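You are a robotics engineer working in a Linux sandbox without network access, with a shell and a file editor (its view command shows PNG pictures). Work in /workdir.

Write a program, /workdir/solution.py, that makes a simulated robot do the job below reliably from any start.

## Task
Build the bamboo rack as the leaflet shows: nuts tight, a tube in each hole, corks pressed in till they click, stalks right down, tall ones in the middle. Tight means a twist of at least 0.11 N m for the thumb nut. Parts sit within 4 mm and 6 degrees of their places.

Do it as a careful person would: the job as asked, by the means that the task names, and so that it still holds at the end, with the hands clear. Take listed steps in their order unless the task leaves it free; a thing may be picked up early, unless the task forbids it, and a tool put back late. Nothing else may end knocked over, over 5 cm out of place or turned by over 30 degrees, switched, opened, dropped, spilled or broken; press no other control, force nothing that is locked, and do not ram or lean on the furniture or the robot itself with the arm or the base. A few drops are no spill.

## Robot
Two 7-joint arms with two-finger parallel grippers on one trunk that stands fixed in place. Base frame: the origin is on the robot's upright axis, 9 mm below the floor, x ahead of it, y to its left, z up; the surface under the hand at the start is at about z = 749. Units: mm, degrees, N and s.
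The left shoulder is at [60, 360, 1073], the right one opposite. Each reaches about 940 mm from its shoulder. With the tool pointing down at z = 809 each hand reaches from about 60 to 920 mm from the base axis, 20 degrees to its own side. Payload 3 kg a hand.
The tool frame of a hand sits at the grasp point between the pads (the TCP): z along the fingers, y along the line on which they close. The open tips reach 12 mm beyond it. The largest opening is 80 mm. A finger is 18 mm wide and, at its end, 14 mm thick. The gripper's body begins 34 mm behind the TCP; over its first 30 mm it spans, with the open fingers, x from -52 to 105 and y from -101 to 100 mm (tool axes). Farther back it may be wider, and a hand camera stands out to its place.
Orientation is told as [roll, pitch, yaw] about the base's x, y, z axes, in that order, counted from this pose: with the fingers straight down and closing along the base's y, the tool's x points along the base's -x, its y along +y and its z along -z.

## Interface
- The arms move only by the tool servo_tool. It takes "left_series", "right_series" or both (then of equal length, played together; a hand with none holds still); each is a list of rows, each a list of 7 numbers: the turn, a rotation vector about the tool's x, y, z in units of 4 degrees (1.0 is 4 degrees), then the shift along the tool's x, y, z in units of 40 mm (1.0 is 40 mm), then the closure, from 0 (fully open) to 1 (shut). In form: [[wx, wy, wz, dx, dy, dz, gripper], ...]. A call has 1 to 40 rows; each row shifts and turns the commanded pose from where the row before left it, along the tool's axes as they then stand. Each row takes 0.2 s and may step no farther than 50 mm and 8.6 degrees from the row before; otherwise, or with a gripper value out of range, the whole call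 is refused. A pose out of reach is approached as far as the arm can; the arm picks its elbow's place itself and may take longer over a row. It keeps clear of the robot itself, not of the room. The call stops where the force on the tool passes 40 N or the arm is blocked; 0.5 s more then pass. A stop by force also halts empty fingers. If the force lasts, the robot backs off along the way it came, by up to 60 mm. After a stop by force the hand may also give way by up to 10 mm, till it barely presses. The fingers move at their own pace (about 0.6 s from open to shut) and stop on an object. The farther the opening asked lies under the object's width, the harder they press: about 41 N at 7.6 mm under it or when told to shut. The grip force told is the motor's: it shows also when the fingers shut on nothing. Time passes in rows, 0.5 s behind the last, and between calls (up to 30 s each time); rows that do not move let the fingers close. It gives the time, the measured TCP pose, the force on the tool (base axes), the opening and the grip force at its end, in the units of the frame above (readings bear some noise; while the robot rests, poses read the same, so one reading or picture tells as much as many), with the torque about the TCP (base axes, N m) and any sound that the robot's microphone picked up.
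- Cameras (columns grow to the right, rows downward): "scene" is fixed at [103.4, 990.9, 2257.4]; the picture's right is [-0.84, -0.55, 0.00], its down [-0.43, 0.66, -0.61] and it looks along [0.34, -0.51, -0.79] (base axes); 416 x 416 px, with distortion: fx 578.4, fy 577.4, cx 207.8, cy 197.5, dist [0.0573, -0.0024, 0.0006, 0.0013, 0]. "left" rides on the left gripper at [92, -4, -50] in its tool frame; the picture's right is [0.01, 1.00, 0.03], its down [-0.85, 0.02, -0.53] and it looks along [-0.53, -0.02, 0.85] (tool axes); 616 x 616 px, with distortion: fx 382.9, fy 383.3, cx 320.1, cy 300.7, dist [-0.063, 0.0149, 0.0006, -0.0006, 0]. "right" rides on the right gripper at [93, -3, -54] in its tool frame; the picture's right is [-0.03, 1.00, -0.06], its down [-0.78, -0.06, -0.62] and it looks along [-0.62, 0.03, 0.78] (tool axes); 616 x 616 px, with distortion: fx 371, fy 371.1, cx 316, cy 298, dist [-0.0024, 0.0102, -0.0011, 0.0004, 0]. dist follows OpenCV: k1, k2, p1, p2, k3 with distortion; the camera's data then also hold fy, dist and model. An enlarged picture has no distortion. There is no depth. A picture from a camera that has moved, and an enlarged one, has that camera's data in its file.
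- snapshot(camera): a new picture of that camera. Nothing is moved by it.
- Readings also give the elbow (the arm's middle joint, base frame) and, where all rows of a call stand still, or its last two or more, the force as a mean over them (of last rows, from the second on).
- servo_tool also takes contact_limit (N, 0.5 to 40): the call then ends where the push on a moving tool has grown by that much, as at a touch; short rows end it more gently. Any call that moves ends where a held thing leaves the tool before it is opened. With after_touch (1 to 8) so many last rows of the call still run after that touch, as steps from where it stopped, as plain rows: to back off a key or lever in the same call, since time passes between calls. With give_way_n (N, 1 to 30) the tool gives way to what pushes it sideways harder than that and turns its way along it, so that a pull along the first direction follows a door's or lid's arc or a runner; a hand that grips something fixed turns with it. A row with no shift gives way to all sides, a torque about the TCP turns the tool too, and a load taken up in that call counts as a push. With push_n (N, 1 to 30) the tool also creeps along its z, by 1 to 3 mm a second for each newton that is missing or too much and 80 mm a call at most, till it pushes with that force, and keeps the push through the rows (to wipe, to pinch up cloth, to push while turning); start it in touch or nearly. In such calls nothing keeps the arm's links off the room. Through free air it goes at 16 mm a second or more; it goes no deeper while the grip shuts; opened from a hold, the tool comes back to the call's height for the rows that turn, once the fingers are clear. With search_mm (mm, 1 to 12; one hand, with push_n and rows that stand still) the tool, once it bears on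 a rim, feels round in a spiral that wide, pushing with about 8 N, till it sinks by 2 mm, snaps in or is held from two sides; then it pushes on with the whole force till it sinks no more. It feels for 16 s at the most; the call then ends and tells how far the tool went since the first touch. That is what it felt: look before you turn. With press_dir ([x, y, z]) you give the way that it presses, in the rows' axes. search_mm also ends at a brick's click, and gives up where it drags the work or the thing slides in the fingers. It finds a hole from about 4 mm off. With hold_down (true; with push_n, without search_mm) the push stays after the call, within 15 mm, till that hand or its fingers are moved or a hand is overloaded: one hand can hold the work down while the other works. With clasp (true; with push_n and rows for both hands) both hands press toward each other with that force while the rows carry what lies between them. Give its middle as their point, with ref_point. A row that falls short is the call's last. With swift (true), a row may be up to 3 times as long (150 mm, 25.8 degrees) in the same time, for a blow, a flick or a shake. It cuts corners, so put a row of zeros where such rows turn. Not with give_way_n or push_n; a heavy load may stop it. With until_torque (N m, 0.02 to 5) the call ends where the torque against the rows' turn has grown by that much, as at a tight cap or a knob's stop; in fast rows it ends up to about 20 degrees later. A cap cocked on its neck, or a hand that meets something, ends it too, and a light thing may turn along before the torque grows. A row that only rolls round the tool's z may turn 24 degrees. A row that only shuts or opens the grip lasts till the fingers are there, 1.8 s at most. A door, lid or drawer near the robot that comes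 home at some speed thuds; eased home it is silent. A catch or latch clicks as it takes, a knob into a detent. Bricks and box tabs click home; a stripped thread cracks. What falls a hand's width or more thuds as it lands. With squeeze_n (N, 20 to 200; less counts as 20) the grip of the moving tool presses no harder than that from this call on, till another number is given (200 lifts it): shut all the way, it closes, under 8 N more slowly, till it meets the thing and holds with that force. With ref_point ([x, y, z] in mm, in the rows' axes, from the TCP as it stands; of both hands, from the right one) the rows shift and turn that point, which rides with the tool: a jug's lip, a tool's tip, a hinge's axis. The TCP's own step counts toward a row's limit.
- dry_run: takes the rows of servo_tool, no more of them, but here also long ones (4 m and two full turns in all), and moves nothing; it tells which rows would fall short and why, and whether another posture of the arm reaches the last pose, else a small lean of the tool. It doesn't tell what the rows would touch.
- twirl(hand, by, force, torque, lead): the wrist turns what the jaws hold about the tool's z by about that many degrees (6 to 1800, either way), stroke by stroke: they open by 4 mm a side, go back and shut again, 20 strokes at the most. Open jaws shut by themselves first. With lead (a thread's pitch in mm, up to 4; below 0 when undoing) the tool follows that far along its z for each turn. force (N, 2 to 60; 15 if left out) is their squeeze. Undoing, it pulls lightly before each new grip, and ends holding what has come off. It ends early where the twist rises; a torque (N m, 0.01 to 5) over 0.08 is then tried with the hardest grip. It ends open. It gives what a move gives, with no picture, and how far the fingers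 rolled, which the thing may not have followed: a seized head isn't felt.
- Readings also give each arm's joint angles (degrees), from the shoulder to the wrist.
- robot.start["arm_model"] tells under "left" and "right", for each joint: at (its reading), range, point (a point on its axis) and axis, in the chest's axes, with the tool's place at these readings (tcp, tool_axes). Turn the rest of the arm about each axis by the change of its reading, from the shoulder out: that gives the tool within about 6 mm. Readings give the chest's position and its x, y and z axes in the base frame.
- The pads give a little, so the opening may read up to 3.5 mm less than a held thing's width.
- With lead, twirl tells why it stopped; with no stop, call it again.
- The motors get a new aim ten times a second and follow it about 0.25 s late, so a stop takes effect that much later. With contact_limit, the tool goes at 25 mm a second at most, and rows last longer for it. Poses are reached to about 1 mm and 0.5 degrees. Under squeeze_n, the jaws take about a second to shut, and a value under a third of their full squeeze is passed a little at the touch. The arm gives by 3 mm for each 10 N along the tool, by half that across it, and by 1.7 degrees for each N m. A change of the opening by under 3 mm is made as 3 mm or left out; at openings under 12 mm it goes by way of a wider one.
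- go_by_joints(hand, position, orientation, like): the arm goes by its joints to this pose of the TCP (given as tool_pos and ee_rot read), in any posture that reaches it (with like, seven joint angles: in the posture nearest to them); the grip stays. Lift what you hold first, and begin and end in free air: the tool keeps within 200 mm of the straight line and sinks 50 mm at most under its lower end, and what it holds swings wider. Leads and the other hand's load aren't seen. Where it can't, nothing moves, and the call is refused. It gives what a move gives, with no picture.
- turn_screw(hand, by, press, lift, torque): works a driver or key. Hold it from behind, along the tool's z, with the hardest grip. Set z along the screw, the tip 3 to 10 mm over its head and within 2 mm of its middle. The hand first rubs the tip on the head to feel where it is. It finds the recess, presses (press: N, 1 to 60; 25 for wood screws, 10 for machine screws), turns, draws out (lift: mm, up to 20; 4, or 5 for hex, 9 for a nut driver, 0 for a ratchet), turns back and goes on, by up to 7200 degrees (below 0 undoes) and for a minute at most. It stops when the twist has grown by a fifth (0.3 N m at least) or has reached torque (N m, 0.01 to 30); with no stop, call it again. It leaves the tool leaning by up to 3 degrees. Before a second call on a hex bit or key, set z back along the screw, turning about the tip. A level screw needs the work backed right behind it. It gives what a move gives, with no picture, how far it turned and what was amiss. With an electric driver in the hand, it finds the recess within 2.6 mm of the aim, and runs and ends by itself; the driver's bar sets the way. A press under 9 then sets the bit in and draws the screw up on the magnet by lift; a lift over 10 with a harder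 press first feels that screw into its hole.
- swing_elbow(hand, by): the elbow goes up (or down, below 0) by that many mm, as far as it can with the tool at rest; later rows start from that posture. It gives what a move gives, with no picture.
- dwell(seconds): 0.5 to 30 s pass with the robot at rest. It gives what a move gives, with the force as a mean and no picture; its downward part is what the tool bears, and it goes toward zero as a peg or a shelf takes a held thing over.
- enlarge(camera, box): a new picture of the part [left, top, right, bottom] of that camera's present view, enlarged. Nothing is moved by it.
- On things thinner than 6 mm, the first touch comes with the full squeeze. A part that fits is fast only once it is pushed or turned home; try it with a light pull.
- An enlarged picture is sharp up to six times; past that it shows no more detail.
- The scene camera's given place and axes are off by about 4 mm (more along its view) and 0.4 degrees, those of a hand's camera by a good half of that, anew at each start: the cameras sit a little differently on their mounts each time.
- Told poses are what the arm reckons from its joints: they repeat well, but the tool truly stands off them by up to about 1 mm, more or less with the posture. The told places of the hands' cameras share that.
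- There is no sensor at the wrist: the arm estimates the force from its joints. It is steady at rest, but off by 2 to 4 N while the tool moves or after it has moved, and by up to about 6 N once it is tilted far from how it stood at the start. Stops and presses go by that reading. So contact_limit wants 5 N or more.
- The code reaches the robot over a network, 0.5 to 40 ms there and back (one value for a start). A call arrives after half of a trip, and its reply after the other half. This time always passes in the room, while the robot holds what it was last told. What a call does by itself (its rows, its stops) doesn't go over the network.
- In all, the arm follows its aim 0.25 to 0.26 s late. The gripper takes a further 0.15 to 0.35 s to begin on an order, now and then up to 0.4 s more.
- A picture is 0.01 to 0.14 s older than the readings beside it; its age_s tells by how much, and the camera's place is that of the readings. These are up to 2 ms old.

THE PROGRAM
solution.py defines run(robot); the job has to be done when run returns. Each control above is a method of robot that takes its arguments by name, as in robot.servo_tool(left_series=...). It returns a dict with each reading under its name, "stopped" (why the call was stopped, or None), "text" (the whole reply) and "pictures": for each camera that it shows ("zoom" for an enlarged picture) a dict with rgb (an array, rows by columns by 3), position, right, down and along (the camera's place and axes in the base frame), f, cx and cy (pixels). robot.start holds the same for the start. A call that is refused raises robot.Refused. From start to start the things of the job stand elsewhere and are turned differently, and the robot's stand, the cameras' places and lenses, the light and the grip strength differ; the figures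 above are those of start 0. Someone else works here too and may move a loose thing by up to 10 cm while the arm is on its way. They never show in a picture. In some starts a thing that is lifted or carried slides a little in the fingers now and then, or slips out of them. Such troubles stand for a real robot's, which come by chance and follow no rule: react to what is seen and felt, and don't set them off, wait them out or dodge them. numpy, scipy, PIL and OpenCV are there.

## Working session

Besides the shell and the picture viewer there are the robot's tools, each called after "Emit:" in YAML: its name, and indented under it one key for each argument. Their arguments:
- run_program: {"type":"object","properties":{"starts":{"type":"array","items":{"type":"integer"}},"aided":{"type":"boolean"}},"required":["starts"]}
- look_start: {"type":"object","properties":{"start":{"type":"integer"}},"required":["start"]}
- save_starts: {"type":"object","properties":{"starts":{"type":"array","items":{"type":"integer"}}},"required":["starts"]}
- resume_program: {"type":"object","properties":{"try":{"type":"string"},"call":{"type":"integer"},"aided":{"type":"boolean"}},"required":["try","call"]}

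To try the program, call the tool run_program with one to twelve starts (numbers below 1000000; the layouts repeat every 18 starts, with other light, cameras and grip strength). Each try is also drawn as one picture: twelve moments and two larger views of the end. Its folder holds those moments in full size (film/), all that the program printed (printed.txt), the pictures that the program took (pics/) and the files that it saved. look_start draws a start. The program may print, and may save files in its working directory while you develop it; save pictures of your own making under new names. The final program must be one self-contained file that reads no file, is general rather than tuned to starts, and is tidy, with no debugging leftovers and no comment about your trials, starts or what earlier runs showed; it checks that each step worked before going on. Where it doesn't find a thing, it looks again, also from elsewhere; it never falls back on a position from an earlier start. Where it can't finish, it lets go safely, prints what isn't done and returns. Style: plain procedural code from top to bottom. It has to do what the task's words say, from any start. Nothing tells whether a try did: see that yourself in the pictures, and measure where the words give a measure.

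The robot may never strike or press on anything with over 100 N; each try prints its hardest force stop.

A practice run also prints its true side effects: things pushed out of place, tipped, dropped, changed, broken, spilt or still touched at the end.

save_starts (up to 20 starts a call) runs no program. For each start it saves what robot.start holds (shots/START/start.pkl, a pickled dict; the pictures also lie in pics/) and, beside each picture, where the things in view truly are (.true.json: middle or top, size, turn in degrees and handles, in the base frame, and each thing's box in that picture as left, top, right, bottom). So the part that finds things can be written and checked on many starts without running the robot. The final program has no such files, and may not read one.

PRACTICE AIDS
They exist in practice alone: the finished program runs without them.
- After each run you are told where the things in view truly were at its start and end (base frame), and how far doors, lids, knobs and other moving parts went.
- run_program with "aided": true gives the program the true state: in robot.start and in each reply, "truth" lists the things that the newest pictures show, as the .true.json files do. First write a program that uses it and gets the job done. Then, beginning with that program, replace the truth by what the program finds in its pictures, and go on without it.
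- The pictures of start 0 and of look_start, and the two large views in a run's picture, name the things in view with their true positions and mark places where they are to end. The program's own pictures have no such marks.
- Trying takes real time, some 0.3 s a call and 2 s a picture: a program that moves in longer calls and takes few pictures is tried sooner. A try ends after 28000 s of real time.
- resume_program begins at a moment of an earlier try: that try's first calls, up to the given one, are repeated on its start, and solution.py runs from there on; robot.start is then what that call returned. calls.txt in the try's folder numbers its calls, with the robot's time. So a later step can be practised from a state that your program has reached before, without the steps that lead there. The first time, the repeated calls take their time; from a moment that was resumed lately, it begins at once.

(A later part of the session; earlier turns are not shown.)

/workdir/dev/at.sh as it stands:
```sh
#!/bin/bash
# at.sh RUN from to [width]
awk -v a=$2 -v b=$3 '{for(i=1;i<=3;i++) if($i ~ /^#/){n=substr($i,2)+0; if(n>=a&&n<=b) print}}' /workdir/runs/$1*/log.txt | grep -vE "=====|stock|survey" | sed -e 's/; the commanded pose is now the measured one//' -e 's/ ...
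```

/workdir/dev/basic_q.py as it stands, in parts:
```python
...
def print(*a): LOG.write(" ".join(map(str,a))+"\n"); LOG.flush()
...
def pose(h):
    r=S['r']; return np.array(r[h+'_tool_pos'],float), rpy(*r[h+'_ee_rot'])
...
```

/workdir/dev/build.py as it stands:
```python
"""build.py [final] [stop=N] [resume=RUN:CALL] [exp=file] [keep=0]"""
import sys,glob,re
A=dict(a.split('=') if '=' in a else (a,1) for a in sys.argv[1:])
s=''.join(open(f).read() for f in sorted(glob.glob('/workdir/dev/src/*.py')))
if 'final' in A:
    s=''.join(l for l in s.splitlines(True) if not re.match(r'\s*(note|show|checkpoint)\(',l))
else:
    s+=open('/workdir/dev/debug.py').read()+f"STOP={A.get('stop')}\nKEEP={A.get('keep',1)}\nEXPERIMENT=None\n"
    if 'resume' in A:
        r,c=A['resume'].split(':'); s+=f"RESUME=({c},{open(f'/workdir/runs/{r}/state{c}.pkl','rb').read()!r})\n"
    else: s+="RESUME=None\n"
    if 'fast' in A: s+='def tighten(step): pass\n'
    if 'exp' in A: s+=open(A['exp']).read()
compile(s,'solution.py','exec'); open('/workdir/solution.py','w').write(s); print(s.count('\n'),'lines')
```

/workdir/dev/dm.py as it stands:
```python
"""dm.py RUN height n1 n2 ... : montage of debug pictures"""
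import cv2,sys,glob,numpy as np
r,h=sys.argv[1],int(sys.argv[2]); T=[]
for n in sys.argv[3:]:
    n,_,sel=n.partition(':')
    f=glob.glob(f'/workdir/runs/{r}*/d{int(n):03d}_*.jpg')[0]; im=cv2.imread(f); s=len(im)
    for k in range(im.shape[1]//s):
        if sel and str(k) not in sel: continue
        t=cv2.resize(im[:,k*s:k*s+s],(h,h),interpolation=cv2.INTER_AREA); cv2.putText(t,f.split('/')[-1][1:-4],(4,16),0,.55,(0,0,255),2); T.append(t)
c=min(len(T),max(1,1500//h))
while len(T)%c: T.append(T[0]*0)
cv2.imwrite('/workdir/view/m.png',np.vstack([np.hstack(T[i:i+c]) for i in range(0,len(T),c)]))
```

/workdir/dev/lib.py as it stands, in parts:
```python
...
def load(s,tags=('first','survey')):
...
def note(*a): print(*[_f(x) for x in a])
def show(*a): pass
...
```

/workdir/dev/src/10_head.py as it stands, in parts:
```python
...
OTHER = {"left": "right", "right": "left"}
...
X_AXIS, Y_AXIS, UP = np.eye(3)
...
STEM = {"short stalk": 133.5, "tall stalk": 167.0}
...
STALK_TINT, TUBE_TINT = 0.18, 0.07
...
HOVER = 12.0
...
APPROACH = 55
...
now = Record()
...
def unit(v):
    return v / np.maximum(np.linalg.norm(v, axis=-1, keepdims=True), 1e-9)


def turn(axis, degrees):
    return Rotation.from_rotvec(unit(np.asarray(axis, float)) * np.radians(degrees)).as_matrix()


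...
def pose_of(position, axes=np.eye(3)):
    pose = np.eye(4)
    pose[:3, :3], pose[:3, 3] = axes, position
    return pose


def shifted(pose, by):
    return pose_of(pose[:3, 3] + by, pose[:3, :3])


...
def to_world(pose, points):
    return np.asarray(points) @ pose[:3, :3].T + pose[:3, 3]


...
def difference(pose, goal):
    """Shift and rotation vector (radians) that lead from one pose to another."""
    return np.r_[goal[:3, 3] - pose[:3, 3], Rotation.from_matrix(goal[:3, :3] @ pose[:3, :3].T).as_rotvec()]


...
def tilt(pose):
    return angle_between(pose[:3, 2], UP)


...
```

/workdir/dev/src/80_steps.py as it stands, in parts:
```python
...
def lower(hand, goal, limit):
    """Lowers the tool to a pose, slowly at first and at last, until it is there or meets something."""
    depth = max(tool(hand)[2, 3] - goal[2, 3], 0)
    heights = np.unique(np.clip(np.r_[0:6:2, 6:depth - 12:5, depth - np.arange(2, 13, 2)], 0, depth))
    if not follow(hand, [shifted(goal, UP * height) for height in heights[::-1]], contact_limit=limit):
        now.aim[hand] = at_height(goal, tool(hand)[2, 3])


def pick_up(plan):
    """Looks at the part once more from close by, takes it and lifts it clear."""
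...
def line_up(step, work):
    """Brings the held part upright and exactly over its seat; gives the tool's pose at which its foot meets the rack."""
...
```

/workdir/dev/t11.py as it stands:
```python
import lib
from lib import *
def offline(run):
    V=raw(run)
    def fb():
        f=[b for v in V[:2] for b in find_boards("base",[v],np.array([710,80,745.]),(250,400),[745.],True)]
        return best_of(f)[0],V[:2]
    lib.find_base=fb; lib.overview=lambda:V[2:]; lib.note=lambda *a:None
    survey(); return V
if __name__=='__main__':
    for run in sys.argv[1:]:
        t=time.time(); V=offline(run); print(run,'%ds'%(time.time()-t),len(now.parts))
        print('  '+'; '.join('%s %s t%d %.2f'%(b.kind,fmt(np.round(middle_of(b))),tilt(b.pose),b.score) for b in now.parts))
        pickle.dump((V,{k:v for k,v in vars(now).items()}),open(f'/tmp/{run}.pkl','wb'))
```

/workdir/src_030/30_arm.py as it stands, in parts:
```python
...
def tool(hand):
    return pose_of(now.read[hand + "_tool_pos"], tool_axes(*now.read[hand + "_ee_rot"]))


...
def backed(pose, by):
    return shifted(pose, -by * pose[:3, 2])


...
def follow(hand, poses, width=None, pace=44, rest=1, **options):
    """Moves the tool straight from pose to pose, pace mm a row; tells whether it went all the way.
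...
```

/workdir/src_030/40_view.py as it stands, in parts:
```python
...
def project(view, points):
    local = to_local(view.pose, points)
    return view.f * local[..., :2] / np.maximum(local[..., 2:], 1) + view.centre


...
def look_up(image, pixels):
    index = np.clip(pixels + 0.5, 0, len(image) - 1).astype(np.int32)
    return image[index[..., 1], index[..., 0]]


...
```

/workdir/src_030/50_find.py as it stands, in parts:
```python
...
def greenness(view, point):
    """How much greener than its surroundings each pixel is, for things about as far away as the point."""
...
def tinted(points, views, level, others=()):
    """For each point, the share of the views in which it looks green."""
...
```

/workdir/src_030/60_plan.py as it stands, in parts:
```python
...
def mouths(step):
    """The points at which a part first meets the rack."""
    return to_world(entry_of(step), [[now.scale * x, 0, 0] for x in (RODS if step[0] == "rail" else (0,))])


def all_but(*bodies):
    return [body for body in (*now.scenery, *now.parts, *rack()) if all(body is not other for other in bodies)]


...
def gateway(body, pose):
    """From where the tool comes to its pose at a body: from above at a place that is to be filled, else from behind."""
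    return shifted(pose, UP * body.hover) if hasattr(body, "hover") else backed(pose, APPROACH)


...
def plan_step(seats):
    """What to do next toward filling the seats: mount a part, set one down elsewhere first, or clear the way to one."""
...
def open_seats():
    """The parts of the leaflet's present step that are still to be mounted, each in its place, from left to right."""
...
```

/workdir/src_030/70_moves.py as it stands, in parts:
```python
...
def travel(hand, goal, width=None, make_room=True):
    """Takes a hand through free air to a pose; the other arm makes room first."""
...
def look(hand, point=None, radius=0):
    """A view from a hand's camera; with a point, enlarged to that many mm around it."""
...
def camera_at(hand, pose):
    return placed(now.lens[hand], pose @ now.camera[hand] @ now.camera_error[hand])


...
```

```bash
cd /workdir/dev; for r in 032_start75 032_start72; do python3 t11.py $r | cut -c1-400 & done; wait; cat > t12.py <<'E'
from lib import *
run=sys.argv[1]; V,st=pickle.load(open(f'/tmp/{run}.pkl','rb')); vars(now).update(st)
for b in now.parts:
    if b.kind in STEM and tilt(b.pose)>20:
        P=to_world(b.pose,UP*np.arange(-60,230,10.)[:,None]); others=[o for o in all_but() if o.kind not in STEM]
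        print(b.kind,np.round(tinted(P,V,STALK_TINT,others),1))
        for v in V:
            px=project(v,P); print(' '.join('%3d'%(100*g) if f else '  .' for g,f in zip(look_up(greenness(v,P[10]),px),look_up(v.free,px))))
E
python3 t12.py 032_start75
```

```text
032_start75 27s 17
  rail [685 382 769] t0 0.91; short stalk [783 -116 843] t0 0.72; short stalk [781 -201 843] t0 0.69; short stalk [805 -358 767] t84 0.64; tall stalk [818 -242 859] t0 0.57; tube [781 233 795] t0 0.70; tube [754 497 802] t0 0.68; tube [817 370 803] t0 0.57; tube [832 424 795] t1 0.56; cork [712 -176 766] t0 0.91; cork [761 -274 767] t0 0.90; cork [678 -329 767] t0 0.89; cork [663 -140 766] t0 0.87
032_start72 28s 17
  rail [719 314 771] t0 0.90; short stalk [796 -275 848] t0 0.72; tall stalk [793 -383 763] t89 0.67; tall stalk [654 -131 764] t89 0.66; short stalk [794 -133 764] t83 0.64; tube [784 453 805] t0 0.71; tube [863 409 805] t0 0.63; tube [847 302 805] t0 0.63; tube [760 270 805] t0 0.61; cork [670 -248 766] t0 0.90; cork [745 -289 766] t0 0.88; cork [647 -374 766] t0 0.86; cork [699 -149 766] t0 0.8
short stalk [0.  0.  0.  0.8 0.9 0.6 0.8 0.8 0.6 0.9 0.9 0.7 0.9 0.9 0.9 1.  1.  1.  1.  1.  1.  1.  1.  0.5 0.  0.  0.  0.  0. ]
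 -9 -10  -8  20  27   .   .   .   .   .   .   .   .   .   .   .   .   .   .   .   .   .   .   .   .  -7  -6 -13 -15
  .   .   .   .   .   .   .   .   .   .   .   .   .   .   .   .   .   .   .   .  35  50  45  25   0   0  -2 -12 -14
 -9  -9  -3  18   .   .   .   .   .   .   .   .   .   .   .   .   .   .   .   .   .   .   .   .   .   .   .   .   .
  .   .   .   .   .   .   .  25  21  28  27  21  37  36  26  43  32  30  44  51  33  54  40  17   0   0  -3 -14 -15
 -9  -9  -3  22  25  20  23  24  21  25  26  20  33  32  26  39  31  29  39  45  30  43  36  17   0   0  -2 -12 -15
 -8  -8   0  19  19  18  19  15  16  18  18  15  21  20  19  30  29  24  32  50  42  48  46  33   0   0  -1 -12 -18
 -9  -9  -8  29  25  21  31  29  19  32  36  24  39  36  32  46  42  32  40  48  31  42  39   1   0   0  -3 -12 -12
 -9  -9  -9  30  26  17  38  32  18  38  42  29  40  36  37  42  39  35  37  45  37  45  22   0   0   0  -4 -14 -12
  .   .   .   .   .   .   .   .   .   .   .   .   .   .   .   .   .   .   .   .   .   .   .   .   .   .   .   .   .
  .   .   .   .   .   .   .   .   .   .   .   .   .   .   .   .   .   .   .   .   .   .   .   .   .   .   .   .   .
  .   .   .   .   .   .   .   .   .   .   .   .   .   .   .   .   .   .   .   .   .   .   .   .   .   .   .   .   .
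  .   .   .   .   .   .   .   .   .   .   .   .   .   .   .   .   .   .   .   .   .   .   .   .   .   .   .   .   .
  .   .   .   .   .   .   .   .   .   .   .   .   .   .   .   .   .   .   .   .   .   .   .   .   .   .   .   .   .
  .   .   .   .   .   .   .   .   .   .   .   .   .   .   .   .   .   .   .   .   .   .   .   .   .   .   .   .   .
```

```bash
cd /workdir/dev; cat > x5.py <<'E'
def dipped(goal, way, lean, out, depth):
    edge = (goal @ now.held.pose)[:3, 3] + now.scale * (10.1 * way + 2.3 * UP)
    return pose_of(edge + out * way - (depth + 2.3) * UP, turn(np.cross(UP, way), lean)) @ shifted(goal, -edge)
PATHS = {"straight": [],
         "A": [(10, -1.0, -3), (10, -1.0, 0.8), (10, 1.3, 2), (8, 1.3, 3.8), (0, 0.3, 3.8)],
         "B": [(7, -0.7, -3), (7, -0.7, 0.8), (7, 1.3, 1.4), (6, 1.3, 3.5), (0, 0.3, 3.5)]}
def EXPERIMENT():
    plan = plan_step(open_seats()); pick_up(plan); put = plan.put
    hand, step = now.held.hand, put.body.step; depth = put.body.hover - HOVER; now.held.tries = 1
    travel(hand, gateway(put.body, put.pose))
    for r in (0.7, 1.3):
      for k in range(6):
        for name in ("A", "B", "straight"):
            if name == "straight" and (r > 1 or k % 2): continue
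            goal = line_up(step, [put.pose, backed(put.pose, APPROACH)])
            true = goal; goal = shifted(goal, r * turn(UP, 60 * k)[:, 0]); home = shifted(goal, -UP * depth)
            way = turn(UP, 40 if r < 1 else 130)[:, 0]
            path = [dipped(goal, way, *p) for p in PATHS[name]]
            if path:
                follow(hand, path[:1], pace=20)
                ok = follow(hand, path[1:], pace=8, contact_limit=9, rest=0)
            if not path or ok: lower(hand, shifted(home, -UP * 0.0), 9)
            note("TRIAL", name, r, 60 * k, difference(shifted(true, -UP * depth), tool(hand)) * [1, 1, 1, 57, 57, 57], now.read[hand + "_contact_force"])
            if now.clicked and False: return
            follow(hand, [shifted(now.aim[hand], UP * 8), shifted(true, UP * HOVER)], pace=10)
E
python3 build.py resume=032_start75:499 exp=x5.py keep=0
```

```text
2043 lines
```

Emit:
resume_program:
  try: "032_start75"
  call: 499

```text
start 75: the program ran to its end; ended at 1249 s after 97 calls; force stops 0; side effects: ps cork3 is still touched; picture: runs/033_start75/film.png
truly, at the start (base frame, mm): rack base middle [650.0, 34.0, 791.0], turned 57.0 degrees; brass sleeve middle [864.0, 223.0, 771.0], turned -62.0 degrees; brass sleeve middle [816.0, 333.0, 779.0], turned -172.0 degrees; tube rail middle [685.0, 382.0, 769.0], turned 91.0 degrees; glass tube middle [754.0, 498.0, 802.0], turned 140.0 degrees; glass tube middle [831.0, 425.0, 795.0], turned 128.0 degrees; glass tube middle [818.0, 369.0, 802.0], turned -151.0 degrees; glass tube middle [779.0, 233.0, 795.0], turned -76.0 degrees; short bamboo stalk middle [783.0, -115.0, 840.0], turned -135.0 degrees; tall bamboo stalk middle [818.0, -241.0, 856.0], turned -165.0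 degrees; tall bamboo stalk middle [819.0, -361.0, 763.0], turned -104.0 degrees; short bamboo stalk middle [780.0, -200.0, 840.0], turned -1.0 degrees; thumb nut middle [584.0, -123.0, 754.0], turned -97.0 degrees; thumb nut middle [610.0, -237.0, 762.0], turned 56.0 degrees; cork middle [663.0, -140.0, 765.0], turned 168.0 degrees; cork middle [711.0, -176.0, 765.0], turned -152.0 degrees
truly, at the end (base frame, mm): rack base middle [637.0, 22.0, 791.0], turned 84.0 degrees; brass sleeve middle [648.0, 130.0, 792.0], turned -125.0 degrees; brass sleeve middle [625.0, -86.0, 792.0], turned -78.0 degrees; tube rail middle [637.0, 22.0, 819.0], turned 84.0 degrees; glass tube middle [645.0, 95.0, 806.0], turned 69.0 degrees; glass tube middle [629.0, -50.0, 806.0], turned 58.0 degrees; glass tube middle [635.0, -1.0, 806.0], turned 150.0 degrees; glass tube middle [639.0, 45.0, 806.0], turned -116.0 degrees; short bamboo stalk middle [783.0, -115.0, 840.0], turned -135.0 degrees; tall bamboo stalk middle [818.0, -241.0, 856.0], turned -165.0 degrees; tall bamboo stalk middle [820.0, -357.0, 762.0], turned -103.0 degrees; short bamboo stalk middle [780.0, -200.0, 840.0], turned -1.0 degrees; thumb nut middle [625.0, -87.0, 829.0], turned -35.0 degrees; thumb nut middle [649.0, 130.0, 829.0], turned 77.0 degrees; cork middle [663.0, -140.0, 765.0], turned 168.0 degrees; cork middle [639.0, 45.0, 854.0], turned -163.0 degrees
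CRASH Traceback (most recent call last):
  File "solution.py", line 2010, in run
    (EXPERIMENT or build)()
    ~~~~~~~~~~~~~~~~~~~~~^^
  File "solution.py", line 2033, in EXPERIMENT
    goal = line_up(step, [put.pose, backed(put.pose, APPROACH)])
  File "solution.py", line 1743, in line_up
    raise Setback(f"the {kind} would not line up")
<run_path>.Setback: the cork would not line up
```

```bash
cd /workdir; grep "TRIAL\|measured\|heard" runs/033_start75/log.txt | cut -c1-200; dev/at.sh 033_start75 511 530 170 | grep " r "
```

```text
1284  1158 #510 measured 0.54 [-0 -0.2 -0.06 0.17 0.08 -0.04] rack 0.59 [-0.1 -0.23 0.31 0.08] host 0.55 [-0.26 -0.59 -0.3]
1293  1164 #513 TRIAL A 0.7 0 [2.02 0.39 5.25 -0.37 0.31 -0.02] [-0.7 -1.5 2.3]
1297  1165 #516 measured 0.56 [0.41 0.07 -0.37 -0.03 1.06 0.01] rack 0.59 [-0.21 -0.3 0.18 0.02] host 0.49 [-0.4 -0.25 -0.35]
1307  1171 #520 TRIAL B 0.7 0 [1.6 0.5 4.89 -0.1 -0.41 0.01] [0.1 -0.9 10.2]
1311  1172 #523 measured 0.56 [0.33 -0.2 -0.27 0.21 -0.35 -0.06] rack 0.61 [-0.28 -0.65 0.33 -0.02] host 0.54 [-0.6 -0.11 -0.32]
1317  1176 #525 TRIAL straight 0.7 0 [0.45 -0.13 0.79 0.01 0.01 -0.02] [-2 0.8 1.7]
1320  1178 #528 measured 0.71 [-0.5 -0.02 0.18 0.26 -0.35 -0.08] rack 0.62 [0.06 -0.33 0.09 0.02] host 0.49 [0.06 0.74 -0.01]
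1331  1184 #532 TRIAL A 0.7 60 [1.14 1.65 4.05 0.13 -0.1 -0.02] [-1.5 0.8 10.2]
1335  1186 #535 measured 0.75 [-1.48 -0.01 0.76 -0.3 -2.1 0.05] rack 0.6 [-0.11 -0.05 0.09 0.03] host 0.5 [0.05 0.91 -0.03]
1344  1192 #539 TRIAL B 0.7 60 [0.97 0.86 4.18 0.08 -0.15 0.03] [-2.1 0.1 8.4]
1348  1193 #542 measured 0.61 [-0.28 0.07 -0.33 -0.19 -1.36 0.03] rack 0.61 [-0.04 -0.02 0.1 0] host 0.58 [-0.71 0.06 -0.35]
1358  1200 #546 TRIAL A 0.7 120 [0.61 1.7 4.56 0.35 0.12 0.04] [-1.8 0.2 8.8]
1362  1202 #549 measured 0.65 [0.19 0.25 -0.67 0.06 0.3 -0.01] rack 0.62 [0.08 0.05 -0.05 0.01] host 0.55 [-0.69 0.05 -0.3]
1372  1208 #553 TRIAL B 0.7 120 [-0.22 1.33 0.59 -0.26 0 -0.11] [-0.8 -0.2 3.5]
1376  1209 #556 measured 0.64 [-0.14 -0.07 -0.08 -0.11 -0.29 0.02] rack 0.61 [-0.07 0.13 -0 -0.02] host 0.57 [-0.28 -0.41 -0.31]
1381  1213 #558 TRIAL straight 0.7 120 [0.53 1.48 4.81 0.21 -0.24 0.02] [-1 0 1.7]
1384  1214 #561 measured 0.65 [0.25 0.08 -0.45 0.07 1.04 -0.01] rack 0.62 [0.03 -0.09 -0.08 0.01] host 0.58 [-0.34 -0.47 -0.29]
1395  1220 #565 TRIAL A 0.7 180 [-0.23 0.06 0.4 -0.07 -0.02 -0.1] [0 -0.7 3]
1399  1222 #568 measured 0.65 [-0.18 -0.02 -0.37 -0.01 -0.5 -0] rack 0.61 [0.05 -0.16 0.04 -0.02] host 0.59 [-1.64 -0.55 -0.31]
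1408  1228 #572 TRIAL B 0.7 180 [0.06 0.5 4.86 0.43 0 0.09] [-1.9 0.7 8.3]
1412  1229 #575 measured 0.64 [0.74 0.02 -0.57 0.06 1.86 -0.01] rack 0.62 [-0.19 0.03 0.23 0.02] host 0.58 [-1.46 -0.47 -0.28]
1423  1236 #579 TRIAL A 0.7 240 [0.74 0.86 3.51 0.23 -0.46 -0.05] [1.3 2.6 7]
1428  1238 #582 measured 0.34 [-0.4 -0.19 -0.17 -0.1 1.32 0.04] rack 0.6 [0.17 -0.2 -0.29 -0.01] host 0.5 [0.64 1.04 -0.29]
1437  1244 #586 TRIAL B 0.7 240 [0.26 0.44 2.27 -0.04 -0.13 0.15] [0.8 0.4 5.2]
1441  1245 #589 measured 0.2 [-0.73 0.71 -0.15 0.23 0.5 -0.13] rack 0.61 [0.03 -0.28 -0.04 -0.01] host 0.51 [0.96 1.96 -0.02]
1444  1246 #592 measured 0.2 [-0.92 0.3 0.12 0.65 -0.18 -0.26] rack 0.6 [0.19 -0.02 -0.01 -0.02] host 0.54 [0.63 1.19 -0.24]
1447  1248 #595 measured 0.2 [-0.04 -0.69 0.44 0.49 0.56 -0.06] rack 0.61 [-0.25 -0.24 0.09 0.03] host 0.37 [0.9 1.76 -0.06]
#511  r 2 [] -> [633.3 -3.9 882.6] e[-0.2 -0.3 0.1] F[-0.1 -0.3 2.1] w27.0 
#512  r 4 [] -> [636 -2.2 878.5] e[-0.4 -0.5 -0.3] F[-0.8 0 0.5] w27.0 
#513  r 10 [[CL 9]] -> [635.5 -3.2 874.6] e[1.1 0.2 4.2] F[-0.7 -1.5 2.3] w27.0 st 10: CONTACT
#514  r 3 [] -> [633.7 -4.2 887.4] e[0.2 -0.6 -1.1] F[-1.2 -1.2 0.9] w27.0 
#517  r 2 [] -> [633.4 -3.9 881.7] e[0.2 -0.4 -0.4] F[-0.7 -0.3 2.2] w27.0 
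#518  r 3 [] -> [635.4 -2.7 877.8] e[-0 -0.5 -0.3] F[-0.5 -0.2 1] w27.0 
#519  r 7 [[CL 9]] -> [634.7 -2.7 874.2] e[0.6 0.6 3.9] F[-0.7 -1.1 7.8] w27.0 
#520  r 6 [[CL 9]] -> [634.8 -3 873.9] e[0.9 0.5 4.9] F[0.1 -0.9 10.2] w27.0 
#521  r 4 [] -> [633.4 -3.1 887.6] e[0.2 0.4 -0.5] F[-0.4 -0.3 0.3] w27.0 
#524  r 2 [] -> [633.8 -3.4 882.6] e[0.7 -0.3 0.3] F[-0.3 1 1.2] w27.0 
#525  r 10 [[CL 9]] -> [633.5 -3.2 870] e[-0.3 -0.1 0.8] F[-2 0.8 1.7] w27.0 
#526  r 4 [] -> [632.8 -2.4 888.4] e[-0.3 0.7 0.1] F[-0.6 0 -0.3] w27.0 
#529  r 2 [] -> [634.8 -2.1 883] e[0.7 0.3 0] F[-2.1 -1.2 2.2] w27.0 
#530  r 4 [] -> [636.4 0.5 879.5] e[-0.2 0.5 0.2] F[-0.4 0 0.4] w27.0 
```

```bash
cd /workdir/dev; cat > x5.py <<'E'
def dipped(goal, way, lean, out, depth):
    edge = (goal @ now.held.pose)[:3, 3] + now.scale * (10.1 * way + 2.3 * UP)
    return pose_of(edge + out * way - (depth + 2.3) * UP, turn(np.cross(UP, way), lean)) @ shifted(goal, -edge)
def EXPERIMENT():
    plan = plan_step(open_seats()); pick_up(plan); put = plan.put
    hand, step = now.held.hand, put.body.step; depth = put.body.hover - HOVER; now.held.tries = 1
    travel(hand, gateway(put.body, put.pose))
    for sign in (1, -1):
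        goal = line_up(step, [put.pose, backed(put.pose, APPROACH)])
        way = sign * unit(camera_at(OTHER[hand], tool(OTHER[hand])).pose[:3, 0] * [1, 1, 0])
        for p in [(10, -1.0, -3), (10, -1.0, 0.8), (10, -1, 2), (10, 0, 2), (10, 1.3, 2), (8, 1.3, 3.8), (4, 1, 3.8), (0, 0.3, 3.8)]:
            want = dipped(goal, way, *p)
            follow(hand, [want], pace=8)
            d = difference(want, tool(hand))
            note("TRIAL", sign, p, [d[:3] @ way, d[:3] @ np.cross(UP, way), d[2]], now.read[hand + "_contact_force"])
            show("x", [look(OTHER[hand], mouths(step)[0], 22)], [])
        follow(hand, [shifted(now.aim[hand], UP * 8), shifted(goal, UP * HOVER)], pace=10)
E
python3 build.py resume=032_start75:499 exp=x5.py keep=0
```

```text
2035 lines
```

Emit:
resume_program:
  try: "032_start75"
  call: 499

```text
start 75: the program ran to its end; ended at 1184 s after 49 calls; force stops 0; side effects: ps cork3 is still touched; picture: runs/034_start75/film.png
truly, at the start (base frame, mm): rack base middle [650.0, 34.0, 791.0], turned 57.0 degrees; brass sleeve middle [864.0, 223.0, 771.0], turned -62.0 degrees; brass sleeve middle [816.0, 333.0, 779.0], turned -172.0 degrees; tube rail middle [685.0, 382.0, 769.0], turned 91.0 degrees; glass tube middle [754.0, 498.0, 802.0], turned 140.0 degrees; glass tube middle [831.0, 425.0, 795.0], turned 128.0 degrees; glass tube middle [818.0, 369.0, 802.0], turned -151.0 degrees; glass tube middle [779.0, 233.0, 795.0], turned -76.0 degrees; short bamboo stalk middle [783.0, -115.0, 840.0], turned -135.0 degrees; tall bamboo stalk middle [818.0, -241.0, 856.0], turned -165.0 degrees; tall bamboo stalk middle [819.0, -361.0, 763.0], turned -104.0 degrees; short bamboo stalk middle [780.0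, -200.0, 840.0], turned -1.0 degrees; thumb nut middle [584.0, -123.0, 754.0], turned -97.0 degrees; thumb nut middle [610.0, -237.0, 762.0], turned 56.0 degrees; cork middle [663.0, -140.0, 765.0], turned 168.0 degrees; cork middle [711.0, -176.0, 765.0], turned -152.0 degrees
truly, at the end (base frame, mm): rack base middle [637.0, 22.0, 791.0], turned 84.0 degrees; brass sleeve middle [648.0, 130.0, 792.0], turned -125.0 degrees; brass sleeve middle [625.0, -86.0, 792.0], turned -78.0 degrees; tube rail middle [637.0, 22.0, 819.0], turned 84.0 degrees; glass tube middle [645.0, 95.0, 806.0], turned 69.0 degrees; glass tube middle [628.0, -50.0, 806.0], turned 58.0 degrees; glass tube middle [635.0, -1.0, 806.0], turned 155.0 degrees; glass tube middle [639.0, 45.0, 806.0], turned -116.0 degrees; short bamboo stalk middle [783.0, -115.0, 840.0], turned -135.0 degrees; tall bamboo stalk middle [818.0, -241.0, 856.0], turned -165.0 degrees; tall bamboo stalk middle [820.0, -357.0, 762.0], turned -103.0 degrees; short bamboo stalk middle [780.0, -200.0, 840.0], turned -1.0 degrees; thumb nut middle [625.0, -87.0, 829.0], turned -35.0 degrees; thumb nut middle [648.0, 130.0, 829.0], turned 77.0 degrees; cork middle [663.0, -140.0, 765.0], turned 168.0 degrees; cork middle [639.0, 45.0, 854.0], turned -163.0 degrees
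```

```bash
cd /workdir; grep "TRIAL\|measured\|heard" runs/034_start75/log.txt | cut -c1-200; cd dev; python3 dm.py 034_start75 375 3 4 5 6 7 8 9 10 12 13 14 15 16 17 18 19
```

```text
  21  1158 #510 measured 0.56 [0.13 0.24 -0.28 0.21 0.37 -0.06] rack 0.58 [-0.35 -0.53 0.41 0.08] host 0.57 [-0.28 -0.35 -0.28]
  24  1162 #512 TRIAL 1 [10 -1 -3] [0.17 0.34 -0.19] [-1.4 0 -0.3]
  25  1163 #514 TRIAL 1 [10 -1 0.8] [-0.14 0.31 -0.09] [-2.1 0 1.3]
  27  1164 #516 TRIAL 1 [10 -1 2] [-0.29 0.55 0.21] [-2.3 -0.1 0.4]
  30  1165 #518 TRIAL 1 [10 0 2] [0.2 -0.11 -0.09] [-1.7 -0.6 1]
  33  1166 #520 TRIAL 1 [10 1.3 2] [0.01 -0.17 0.01] [-2 -0.9 1.4]
  37  1167 #522 TRIAL 1 [8 1.3 3.8] [-0.08 -0.38 0.18] [-2.7 0.1 1]
  40  1169 #524 TRIAL 1 [4 1 3.8] [-0.26 0.21 0.2] [-1.6 -0.6 0.5]
  44  1170 #526 TRIAL 1 [0 0.3 3.8] [0.01 -0.05 0.04] [-0.8 -0.3 0.8]
  48  1172 #530 measured 0.54 [0.05 -0.54 -0.07 0.02 -0.22 0] rack 0.6 [-0.26 -0.12 0.35 -0] host 0.58 [-1.64 -0.72 -0.33]
  52  1175 #532 TRIAL -1 [10 -1 -3] [-0.73 0.13 -0.33] [-2 -0.1 1.4]
  53  1176 #534 TRIAL -1 [10 -1 0.8] [0.48 0.05 -0.33] [-1 0.1 1.8]
  55  1177 #536 TRIAL -1 [10 -1 2] [0.17 0.02 -0.13] [-1.1 -0.1 -0.1]
  58  1178 #538 TRIAL -1 [10 0 2] [-0.28 0.19 -0.03] [-1.7 0 -0.8]
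  61  1179 #540 TRIAL -1 [10 1.3 2] [-0.16 -0.35 -0.13] [-0.9 -0.1 0.2]
  65  1180 #542 TRIAL -1 [8 1.3 3.8] [-0.35 -0.02 0.04] [1.6 0.4 1.2]
  68  1182 #544 TRIAL -1 [4 1 3.8] [0.34 0.04 -0.14] [-1.6 -0.5 1.3]
  72  1183 #546 TRIAL -1 [0 0.3 3.8] [0.11 0.31 0.08] [-1.4 -1.1 1.3]
```

View /workdir/view/m.png

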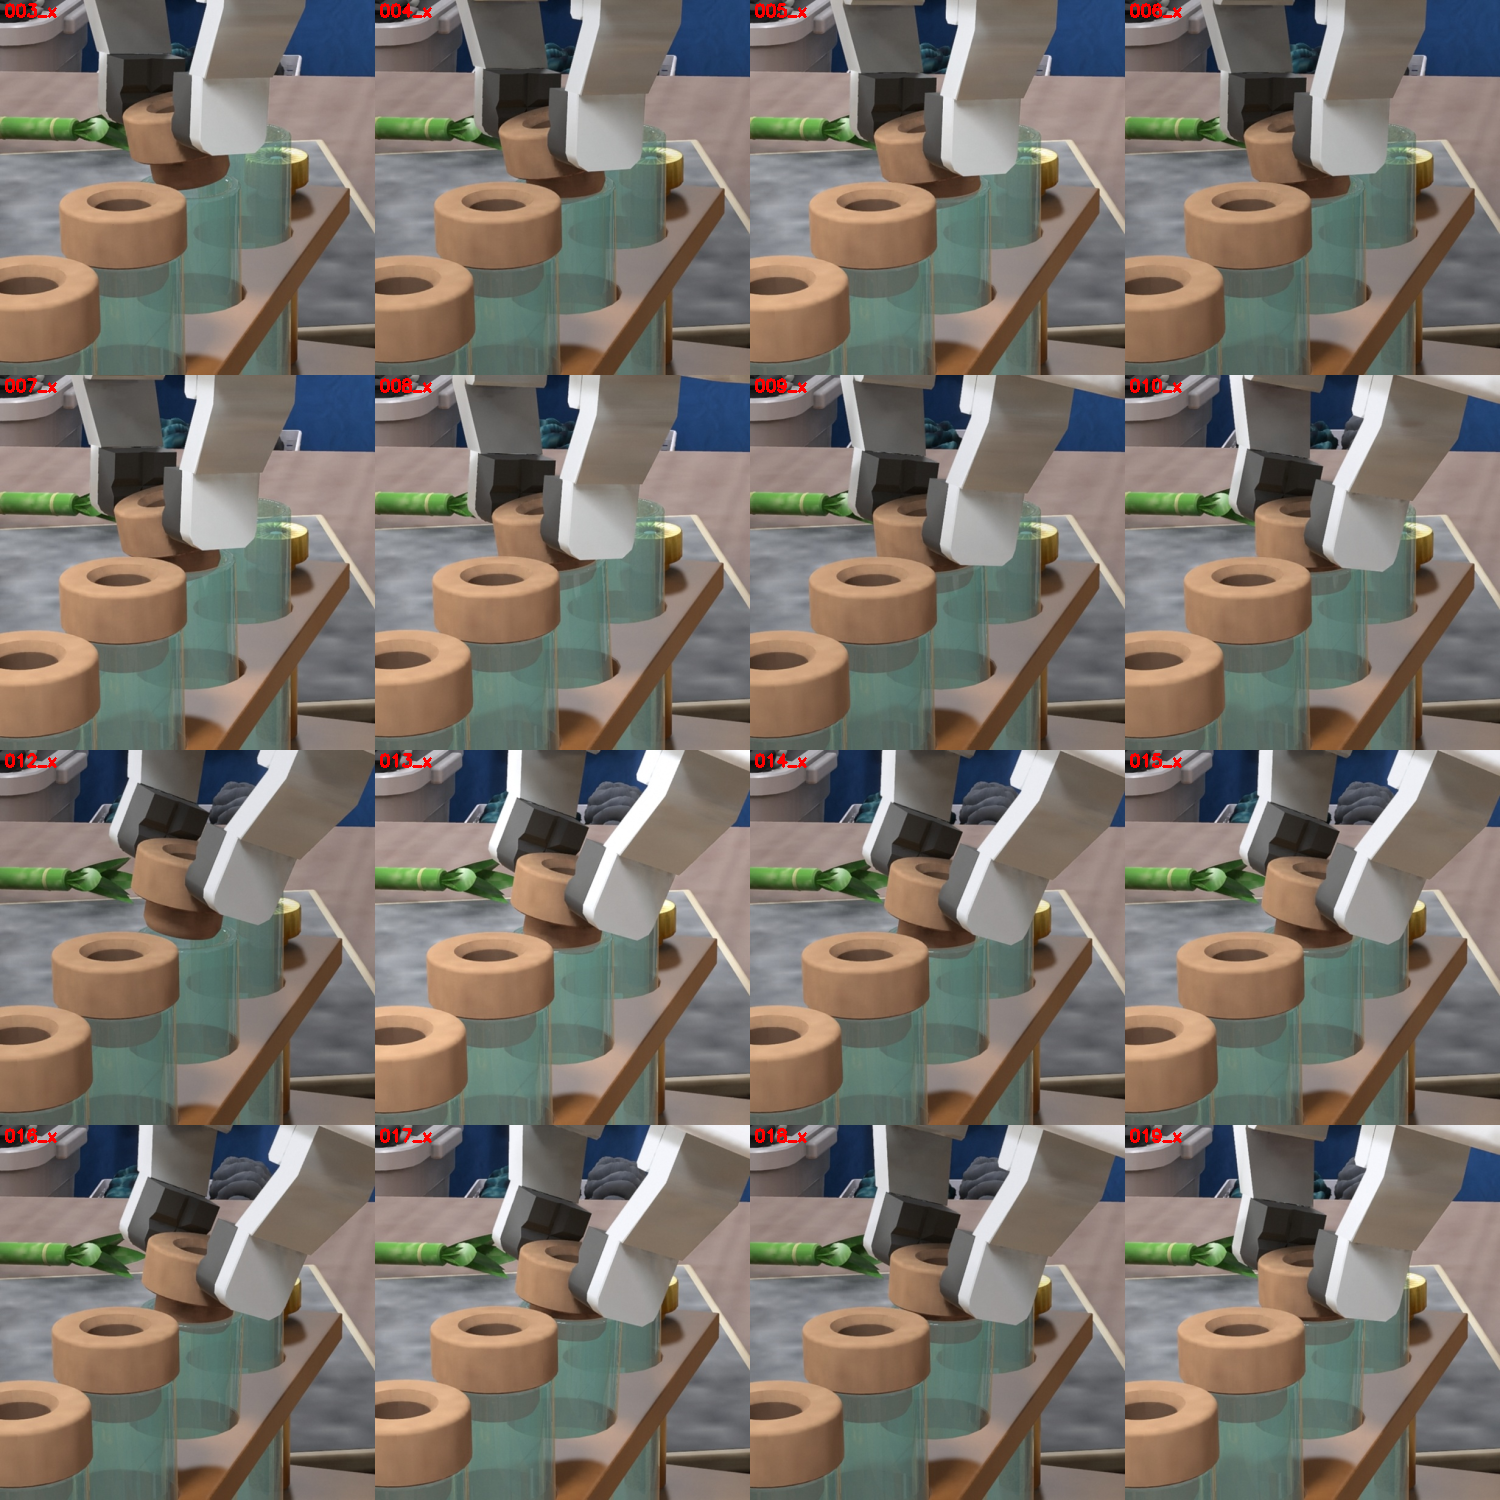

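```bash
cd /workdir/dev; cat > x5.py <<'E'
def dipped(goal, way, lean, out, depth):
    edge = (goal @ now.held.pose)[:3, 3] + now.scale * (10.1 * way + 2.3 * UP)
    return pose_of(edge + out * way - (depth + 2.3) * UP, turn(np.cross(UP, way), lean)) @ shifted(goal, -edge)
PATHS = {"C": [(14, -2, -3), (14, -2, 1.0), (14, 1, 1.3), (14, 1.5, 3), (5, 2, 3.5), (0, 0.3, 3.5)]}
def EXPERIMENT():
    plan = plan_step(open_seats()); pick_up(plan); put = plan.put
    hand, step = now.held.hand, put.body.step; depth = put.body.hover - HOVER; now.held.tries = 1
    travel(hand, gateway(put.body, put.pose))
    for r in (0.7, 1.3):
      for w in (212, 122, 32):
        for k in range(4):
            goal = line_up(step, [put.pose, backed(put.pose, APPROACH)])
            true = goal; goal = shifted(goal, r * turn(UP, w + 90 * k)[:, 0]); home = shifted(goal, -UP * depth)
            way = turn(UP, w)[:, 0]
            path = [dipped(goal, way, *p) for p in PATHS["C"]]; zs = []
            follow(hand, path[:1], pace=20)
            for part in (path[1:2], path[2:3], path[3:]):
                follow(hand, part, pace=8); zs.append(tool(hand)[2, 3] - part[-1][2, 3])
            note("TRIAL", w, r, 90 * k, zs, now.read[hand + "_contact_force"])
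            follow(hand, [true @ np.eye(4) if zs[-1] > 1.5 else shifted(true, -UP * 5), shifted(true, UP * HOVER)], pace=10)
E
python3 build.py resume=032_start75:499 exp=x5.py keep=0
```

```text
2038 lines
```

Emit:
resume_program:
  try: "032_start75"
  call: 499

```text
start 75: the program ran to its end; ended at 1392 s after 220 calls; force stops 0; side effects: ps cork3 is still touched; picture: runs/035_start75/film.png
truly, at the start (base frame, mm): rack base middle [650.0, 34.0, 791.0], turned 57.0 degrees; brass sleeve middle [864.0, 223.0, 771.0], turned -62.0 degrees; brass sleeve middle [816.0, 333.0, 779.0], turned -172.0 degrees; tube rail middle [685.0, 382.0, 769.0], turned 91.0 degrees; glass tube middle [754.0, 498.0, 802.0], turned 140.0 degrees; glass tube middle [831.0, 425.0, 795.0], turned 128.0 degrees; glass tube middle [818.0, 369.0, 802.0], turned -151.0 degrees; glass tube middle [779.0, 233.0, 795.0], turned -76.0 degrees; short bamboo stalk middle [783.0, -115.0, 840.0], turned -135.0 degrees; tall bamboo stalk middle [818.0, -241.0, 856.0], turned -165.0 degrees; tall bamboo stalk middle [819.0, -361.0, 763.0], turned -104.0 degrees; short bamboo stalk middle [780.0, -200.0, 840.0], turned -1.0 degrees; thumb nut middle [584.0, -123.0, 754.0], turned -97.0 degrees; thumb nut middle [610.0, -237.0, 762.0], turned 56.0 degrees; cork middle [663.0, -140.0, 765.0], turned 168.0 degrees; cork middle [711.0, -176.0, 765.0], turned -152.0 degrees
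truly, at the end (base frame, mm): rack base middle [637.0, 22.0, 791.0], turned 84.0 degrees; brass sleeve middle [648.0, 130.0, 792.0], turned -125.0 degrees; brass sleeve middle [625.0, -86.0, 792.0], turned -78.0 degrees; tube rail middle [637.0, 22.0, 819.0], turned 84.0 degrees; glass tube middle [645.0, 95.0, 806.0], turned 69.0 degrees; glass tube middle [628.0, -50.0, 806.0], turned 58.0 degrees; glass tube middle [633.0, -2.0, 806.0], turned 158.0 degrees; glass tube middle [639.0, 45.0, 806.0], turned -116.0 degrees; short bamboo stalk middle [783.0, -115.0, 840.0], turned -135.0 degrees; tall bamboo stalk middle [818.0, -241.0, 856.0], turned -165.0 degrees; tall bamboo stalk middle [820.0, -357.0, 762.0], turned -103.0 degrees; short bamboo stalk middle [780.0, -200.0, 840.0], turned -1.0 degrees; thumb nut middle [625.0, -87.0, 829.0], turned -35.0 degrees; thumb nut middle [649.0, 130.0, 829.0], turned 77.0 degrees; cork middle [663.0, -140.0, 765.0], turned 168.0 degrees; cork middle [639.0, 45.0, 854.0], turned -163.0 degrees
```

```bash
cd /workdir; grep "TRIAL\|heard" runs/035_start75/log.txt | cut -c1-200; grep measured runs/035_start75/log.txt | sed 's/.*measured \([0-9.]*\).*host/\1/' | tr '\n' ';'
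```

```text
  36  1167 #515 TRIAL 212 0.7 0 [0.36 -0.04 -0.06] [-1.6 1.4 1.2]
  52  1176 #523 TRIAL 212 0.7 90 [0.23 -0.27 0.08] [-1.3 -0.3 0.8]
 110  1188 #537 TRIAL 212 0.7 180 [0.46 -0.34 0.2] [0.7 0.4 0.1]
 122  1197 #545 TRIAL 212 0.7 270 [0.11 0.41 2.39] [-1.9 -0.4 6.2]
 137  1208 #556 TRIAL 122 0.7 0 [0.01 0.41 0.64] [-2.1 -0.9 0.5]
 150  1217 #564 TRIAL 122 0.7 90 [-0.04 0.36 0.03] [-1.9 -0.1 0.6]
 163  1226 #572 TRIAL 122 0.7 180 [0.62 0.42 0.51] [-0.8 0.9 -0.7]
 176  1235 #580 TRIAL 122 0.7 270 [0.12 0.52 2.86] [-0.9 0.7 5.1]
 190  1244 #588 TRIAL 32 0.7 0 [0.25 -0.35 0.14] [-0.5 0.2 1.2]
 202  1253 #596 TRIAL 32 0.7 90 [0.59 0.49 3.23] [-2.8 -0.9 7.5]
 215  1262 #604 TRIAL 32 0.7 180 [0.24 -0.26 0.51] [-1.3 -1.4 1.1]
 228  1271 #612 TRIAL 32 0.7 270 [0.75 0.25 0.15] [-0.7 -0.3 0.5]
 245  1282 #623 TRIAL 212 1.3 0 [0.1 -0.1 0.11] [-1.8 0.2 0.9]
 259  1291 #631 TRIAL 212 1.3 90 [0.85 1.55 4.94] [0.7 -1.1 8.8]
 284  1307 #643 TRIAL 212 1.3 180 [0.6 1.2 0.26] [-0.5 -0.6 1.9]
 302  1316 #651 TRIAL 212 1.3 270 [-0.56 0.04 1.58] [-1 -0.5 5.2]
 319  1325 #659 TRIAL 122 1.3 0 [0.55 0.05 -0.44] [-1.3 -1.3 1.6]
 335  1334 #667 TRIAL 122 1.3 90 [0.84 1.34 5.56] [-1 -1.4 11.7]
 348  1343 #675 TRIAL 122 1.3 180 [0.72 -0.28 2.96] [-1.8 -0.2 7.6]
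 364  1354 #686 TRIAL 122 1.3 270 [-0.21 0.59 3.42] [-2.6 0.2 7.7]
 378  1363 #694 TRIAL 32 1.3 0 [-0.44 0.06 0.12] [-0.3 -2 3.1]
 397  1372 #702 TRIAL 32 1.3 90 [1.87 -0.33 3.23] [-0.1 -0.1 6.4]
 413  1381 #710 TRIAL 32 1.3 180 [0.58 -0.32 -0.25] [-1.9 -0.3 1.3]
 432  1390 #718 TRIAL 32 1.3 270 [0.04 0.14 0.13] [-1.6 -1.2 0.4]
0.53 0.54 [-0.19 -0.46 -0.33];0.63 0.56 [0.84 1.28 -0.31];0.46 0.62 [-2.09 -0.64 -0.31];0.65 0.5 [-1.42 0.21 -0.11];0.67 0.47 [-1.4 0.17 -0.05];0.65 0.5 [1.12 0.98 -0.21];0.6 0.56 [0.5 0.11 -0.33];0.63 0.58 [0.66 0.15 -0.32];0.72 0.46 [0.56 0.16 -0.03];0.64 0.52 [-0.86 -0.97 -0.29];0.73 0.5 [0.49 0.58 -0.09];0.63 0.52 [0.4 -0.21 -0.33];0.61 0.53 [-1.79 -0.97 -0.33];0.59 0.54 [-1.74 -0.53 -0.34];0.61 0.48 [-1.73 -0.81 -0.29];0.5 0.49 [0.6 -0.56 -0.35];0.56 0.53 [0.4 -0.72 -0.34];0.75 0.51 [1.24 1.9 0.02];0.55 0.6 [0.51 1.59 -0.26];0.48 0.28 [-1.18 0.62 0.11];0.5 0.56 [0.67 1.42 -0.28];0.52 0.59 [-1.84 -0.4 -0.26];0.46 0.59 [-1.58 -0.59 -0.28];0.64 0.55 [-1.29 -0.35 -0.3];0.64 0.55 [-1.38 -0.23 -0.28];0.65 0.55 [-1.27 -0.33 -0.28];0.64 0.53 [-1.99 -0.54 -0.27];0.57 0.51 [-1.86 -0.68 -0.29];0.57 0.53 [-1.52 -0.91 -0.29];
```

```bash
cd /workdir/dev; cat > x5.py <<'E'
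def dipped(goal, way, lean, out, depth, aside=0, swing=0):
    way = turn(UP, swing) @ way
    edge = (goal @ now.held.pose)[:3, 3] + now.scale * (10.1 * way + 2.3 * UP)
    return pose_of(edge + out * way + aside * np.cross(UP, way) - (depth + 2.3) * UP, turn(np.cross(UP, way), lean)) @ shifted(goal, -edge)
PATHS = {"D": [(14,-2,-3),(14,-2,1.4),(14,0.5,1.8),(14,1,2.3,1.5),(14,1,2.3,1.5),(14,1.3,2.8,-1.5),(14,1.3,2.8,-1.5),(14,1.6,3.2,1.5),(14,1.6,3.2,1.5),(12,1.9,3.5,-1),(5,2,3.5),(0,0.3,3.5)],
         "F": [(14,-2,-3),(14,-2,1.2),(14,1,1.4),(14,1.2,1.5,0,30),(13,1.2,1.7,0,60),(13,1.2,1.9,0,20),(12,1.2,2,0,-20),(12,1.2,2.2,0,-60),(11,1.5,2.6,0,-20),(10,1.5,3,0,20),(5,2,3.5,0,20),(0,0.3,3.5)]}
def EXPERIMENT():
    plan = plan_step(open_seats()); pick_up(plan); put = plan.put
    hand, step = now.held.hand, put.body.step; depth = put.body.hover - HOVER; now.held.tries = 1
    travel(hand, gateway(put.body, put.pose))
    for r in (0.7, 1.3):
      for w in (212, 122, 32):
        for k in (1, 3):
          for name in PATHS:
            goal = line_up(step, [put.pose, backed(put.pose, APPROACH)])
            true = goal; goal = shifted(goal, r * turn(UP, w + 90 * k)[:, 0]); home = shifted(goal, -UP * depth)
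            way = turn(UP, w)[:, 0]
            path = [dipped(goal, way, *p) for p in PATHS[name]]; zs = []
            follow(hand, path[:1], pace=20)
            for part in (path[1:2], path[2:3], path[3:]):
                follow(hand, part, pace=10); zs.append(tool(hand)[2, 3] - part[-1][2, 3])
            note("TRIAL", name, w, r, 90 * k, zs, now.read[hand + "_contact_force"])
            follow(hand, [true @ np.eye(4) if zs[-1] > 1.5 else shifted(true, -UP * 5), shifted(true, UP * HOVER)], pace=10)
E
python3 build.py resume=032_start75:499 exp=x5.py keep=0
```

```text
2041 lines
```

Emit:
resume_program:
  try: "032_start75"
  call: 499

```text
start 75: the program ran to its end; ended at 1466 s after 220 calls; force stops 0; side effects: ps cork3 is still touched; picture: runs/036_start75/film.png
truly, at the start (base frame, mm): rack base middle [650.0, 34.0, 791.0], turned 57.0 degrees; brass sleeve middle [864.0, 223.0, 771.0], turned -62.0 degrees; brass sleeve middle [816.0, 333.0, 779.0], turned -172.0 degrees; tube rail middle [685.0, 382.0, 769.0], turned 91.0 degrees; glass tube middle [754.0, 498.0, 802.0], turned 140.0 degrees; glass tube middle [831.0, 425.0, 795.0], turned 128.0 degrees; glass tube middle [818.0, 369.0, 802.0], turned -151.0 degrees; glass tube middle [779.0, 233.0, 795.0], turned -76.0 degrees; short bamboo stalk middle [783.0, -115.0, 840.0], turned -135.0 degrees; tall bamboo stalk middle [818.0, -241.0, 856.0], turned -165.0 degrees; tall bamboo stalk middle [819.0, -361.0, 763.0], turned -104.0 degrees; short bamboo stalk middle [780.0, -200.0, 840.0], turned -1.0 degrees; thumb nut middle [584.0, -123.0, 754.0], turned -97.0 degrees; thumb nut middle [610.0, -237.0, 762.0], turned 56.0 degrees; cork middle [663.0,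 -140.0, 765.0], turned 168.0 degrees; cork middle [711.0, -176.0, 765.0], turned -152.0 degrees
truly, at the end (base frame, mm): rack base middle [636.0, 22.0, 791.0], turned 84.0 degrees; brass sleeve middle [648.0, 131.0, 792.0], turned -125.0 degrees; brass sleeve middle [624.0, -86.0, 792.0], turned -78.0 degrees; tube rail middle [636.0, 22.0, 819.0], turned 84.0 degrees; glass tube middle [645.0, 95.0, 806.0], turned 69.0 degrees; glass tube middle [628.0, -50.0, 806.0], turned 58.0 degrees; glass tube middle [632.0, -3.0, 806.0], turned 157.0 degrees; glass tube middle [638.0, 45.0, 806.0], turned -116.0 degrees; short bamboo stalk middle [783.0, -115.0, 840.0], turned -135.0 degrees; tall bamboo stalk middle [818.0, -241.0, 856.0], turned -165.0 degrees; tall bamboo stalk middle [820.0, -357.0, 762.0], turned -103.0 degrees; short bamboo stalk middle [780.0, -200.0, 840.0], turned -1.0 degrees; thumb nut middle [624.0, -86.0, 829.0], turned -35.0 degrees; thumb nut middle [648.0, 131.0, 829.0], turned 77.0 degrees; cork middle [663.0, -140.0, 765.0], turned 168.0 degrees; cork middle [638.0, 45.0, 854.0], turned -163.0 degrees
```

```bash
cd /workdir; grep "TRIAL\|heard" runs/036_start75/log.txt | cut -c16-200 | sort -s -k2,2; grep measured runs/036_start75/log.txt | sed 's/.*measured \([0-9.]*\).*/\1/' | tr '\n' ';'
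```

```text
 TRIAL D 212 0.7 90 [1.12 -0.18 0.02] [-1.8 1.5 0.9]
 TRIAL D 212 0.7 270 [0.2 0.6 1.67] [-0.1 -0.9 5.8]
 TRIAL D 122 0.7 90 [-0.06 0.24 0.16] [-1.6 0.2 0.8]
 TRIAL D 122 0.7 270 [0.15 1.15 3.44] [-0.6 -0.3 7.8]
 TRIAL D 32 0.7 90 [0.36 0.26 0.26] [-0.7 -0.2 1.6]
 TRIAL D 32 0.7 270 [0.3 -0.3 0.54] [-0.5 -0.9 0.1]
 TRIAL D 212 1.3 90 [0.94 0.84 -0.11] [-0.8 -0.4 1.8]
 TRIAL D 212 1.3 270 [2.54 3.04 5.94] [-0.8 0.1 10.9]
 TRIAL D 122 1.3 90 [1.33 0.23 0.97] [-0.7 -0.4 0.5]
 TRIAL D 122 1.3 270 [0.04 -0.66 0.31] [-1.1 -0.9 0.9]
 TRIAL D 32 1.3 90 [-0.03 -0.03 3.44] [-1.9 -0.2 8.5]
 TRIAL D 32 1.3 270 [0.74 0.04 0.13] [-1.5 0.6 0.8]
 TRIAL F 212 0.7 90 [0.36 0.86 -0.71] [-1.3 -0.9 1.9]
 TRIAL F 212 0.7 270 [0.11 0.61 3.35] [-1.7 0.1 8.7]
 TRIAL F 122 0.7 90 [0.19 -0.31 -0.02] [-0.8 -0.8 1.8]
 TRIAL F 122 0.7 270 [-0.54 -0.34 0.06] [0.4 -0.7 0.7]
 TRIAL F 32 0.7 90 [0.51 0.11 0.26] [-0.2 -0.5 1.3]
 TRIAL F 32 0.7 270 [0.81 1.61 0.45] [-0.4 -1.1 1.4]
 TRIAL F 212 1.3 90 [1.53 1.73 2.83] [-0.2 -1.4 8]
 TRIAL F 212 1.3 270 [0.08 0.38 0.25] [-1.5 0.2 0.3]
 TRIAL F 122 1.3 90 [-0.18 0.12 3.13] [-2.5 -2.1 8.4]
 TRIAL F 122 1.3 270 [0.6 1.1 0.18] [-1.4 0.8 0.9]
 TRIAL F 32 1.3 90 [0.4 -0.1 3.56] [-1.4 0.5 8.4]
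 TRIAL F 32 1.3 270 [0.44 0.44 -0.22] [-1 0 1.6]
0.53;0.59;0.72;0.64;0.58;0.51;0.57;0.66;0.63;0.6;0.63;0.59;0.59;0.57;0.56;0.5;0.57;0.55;0.65;0.58;0.64;0.5;0.57;0.58;0.56;0.44;0.49;0.45;0.49;
```

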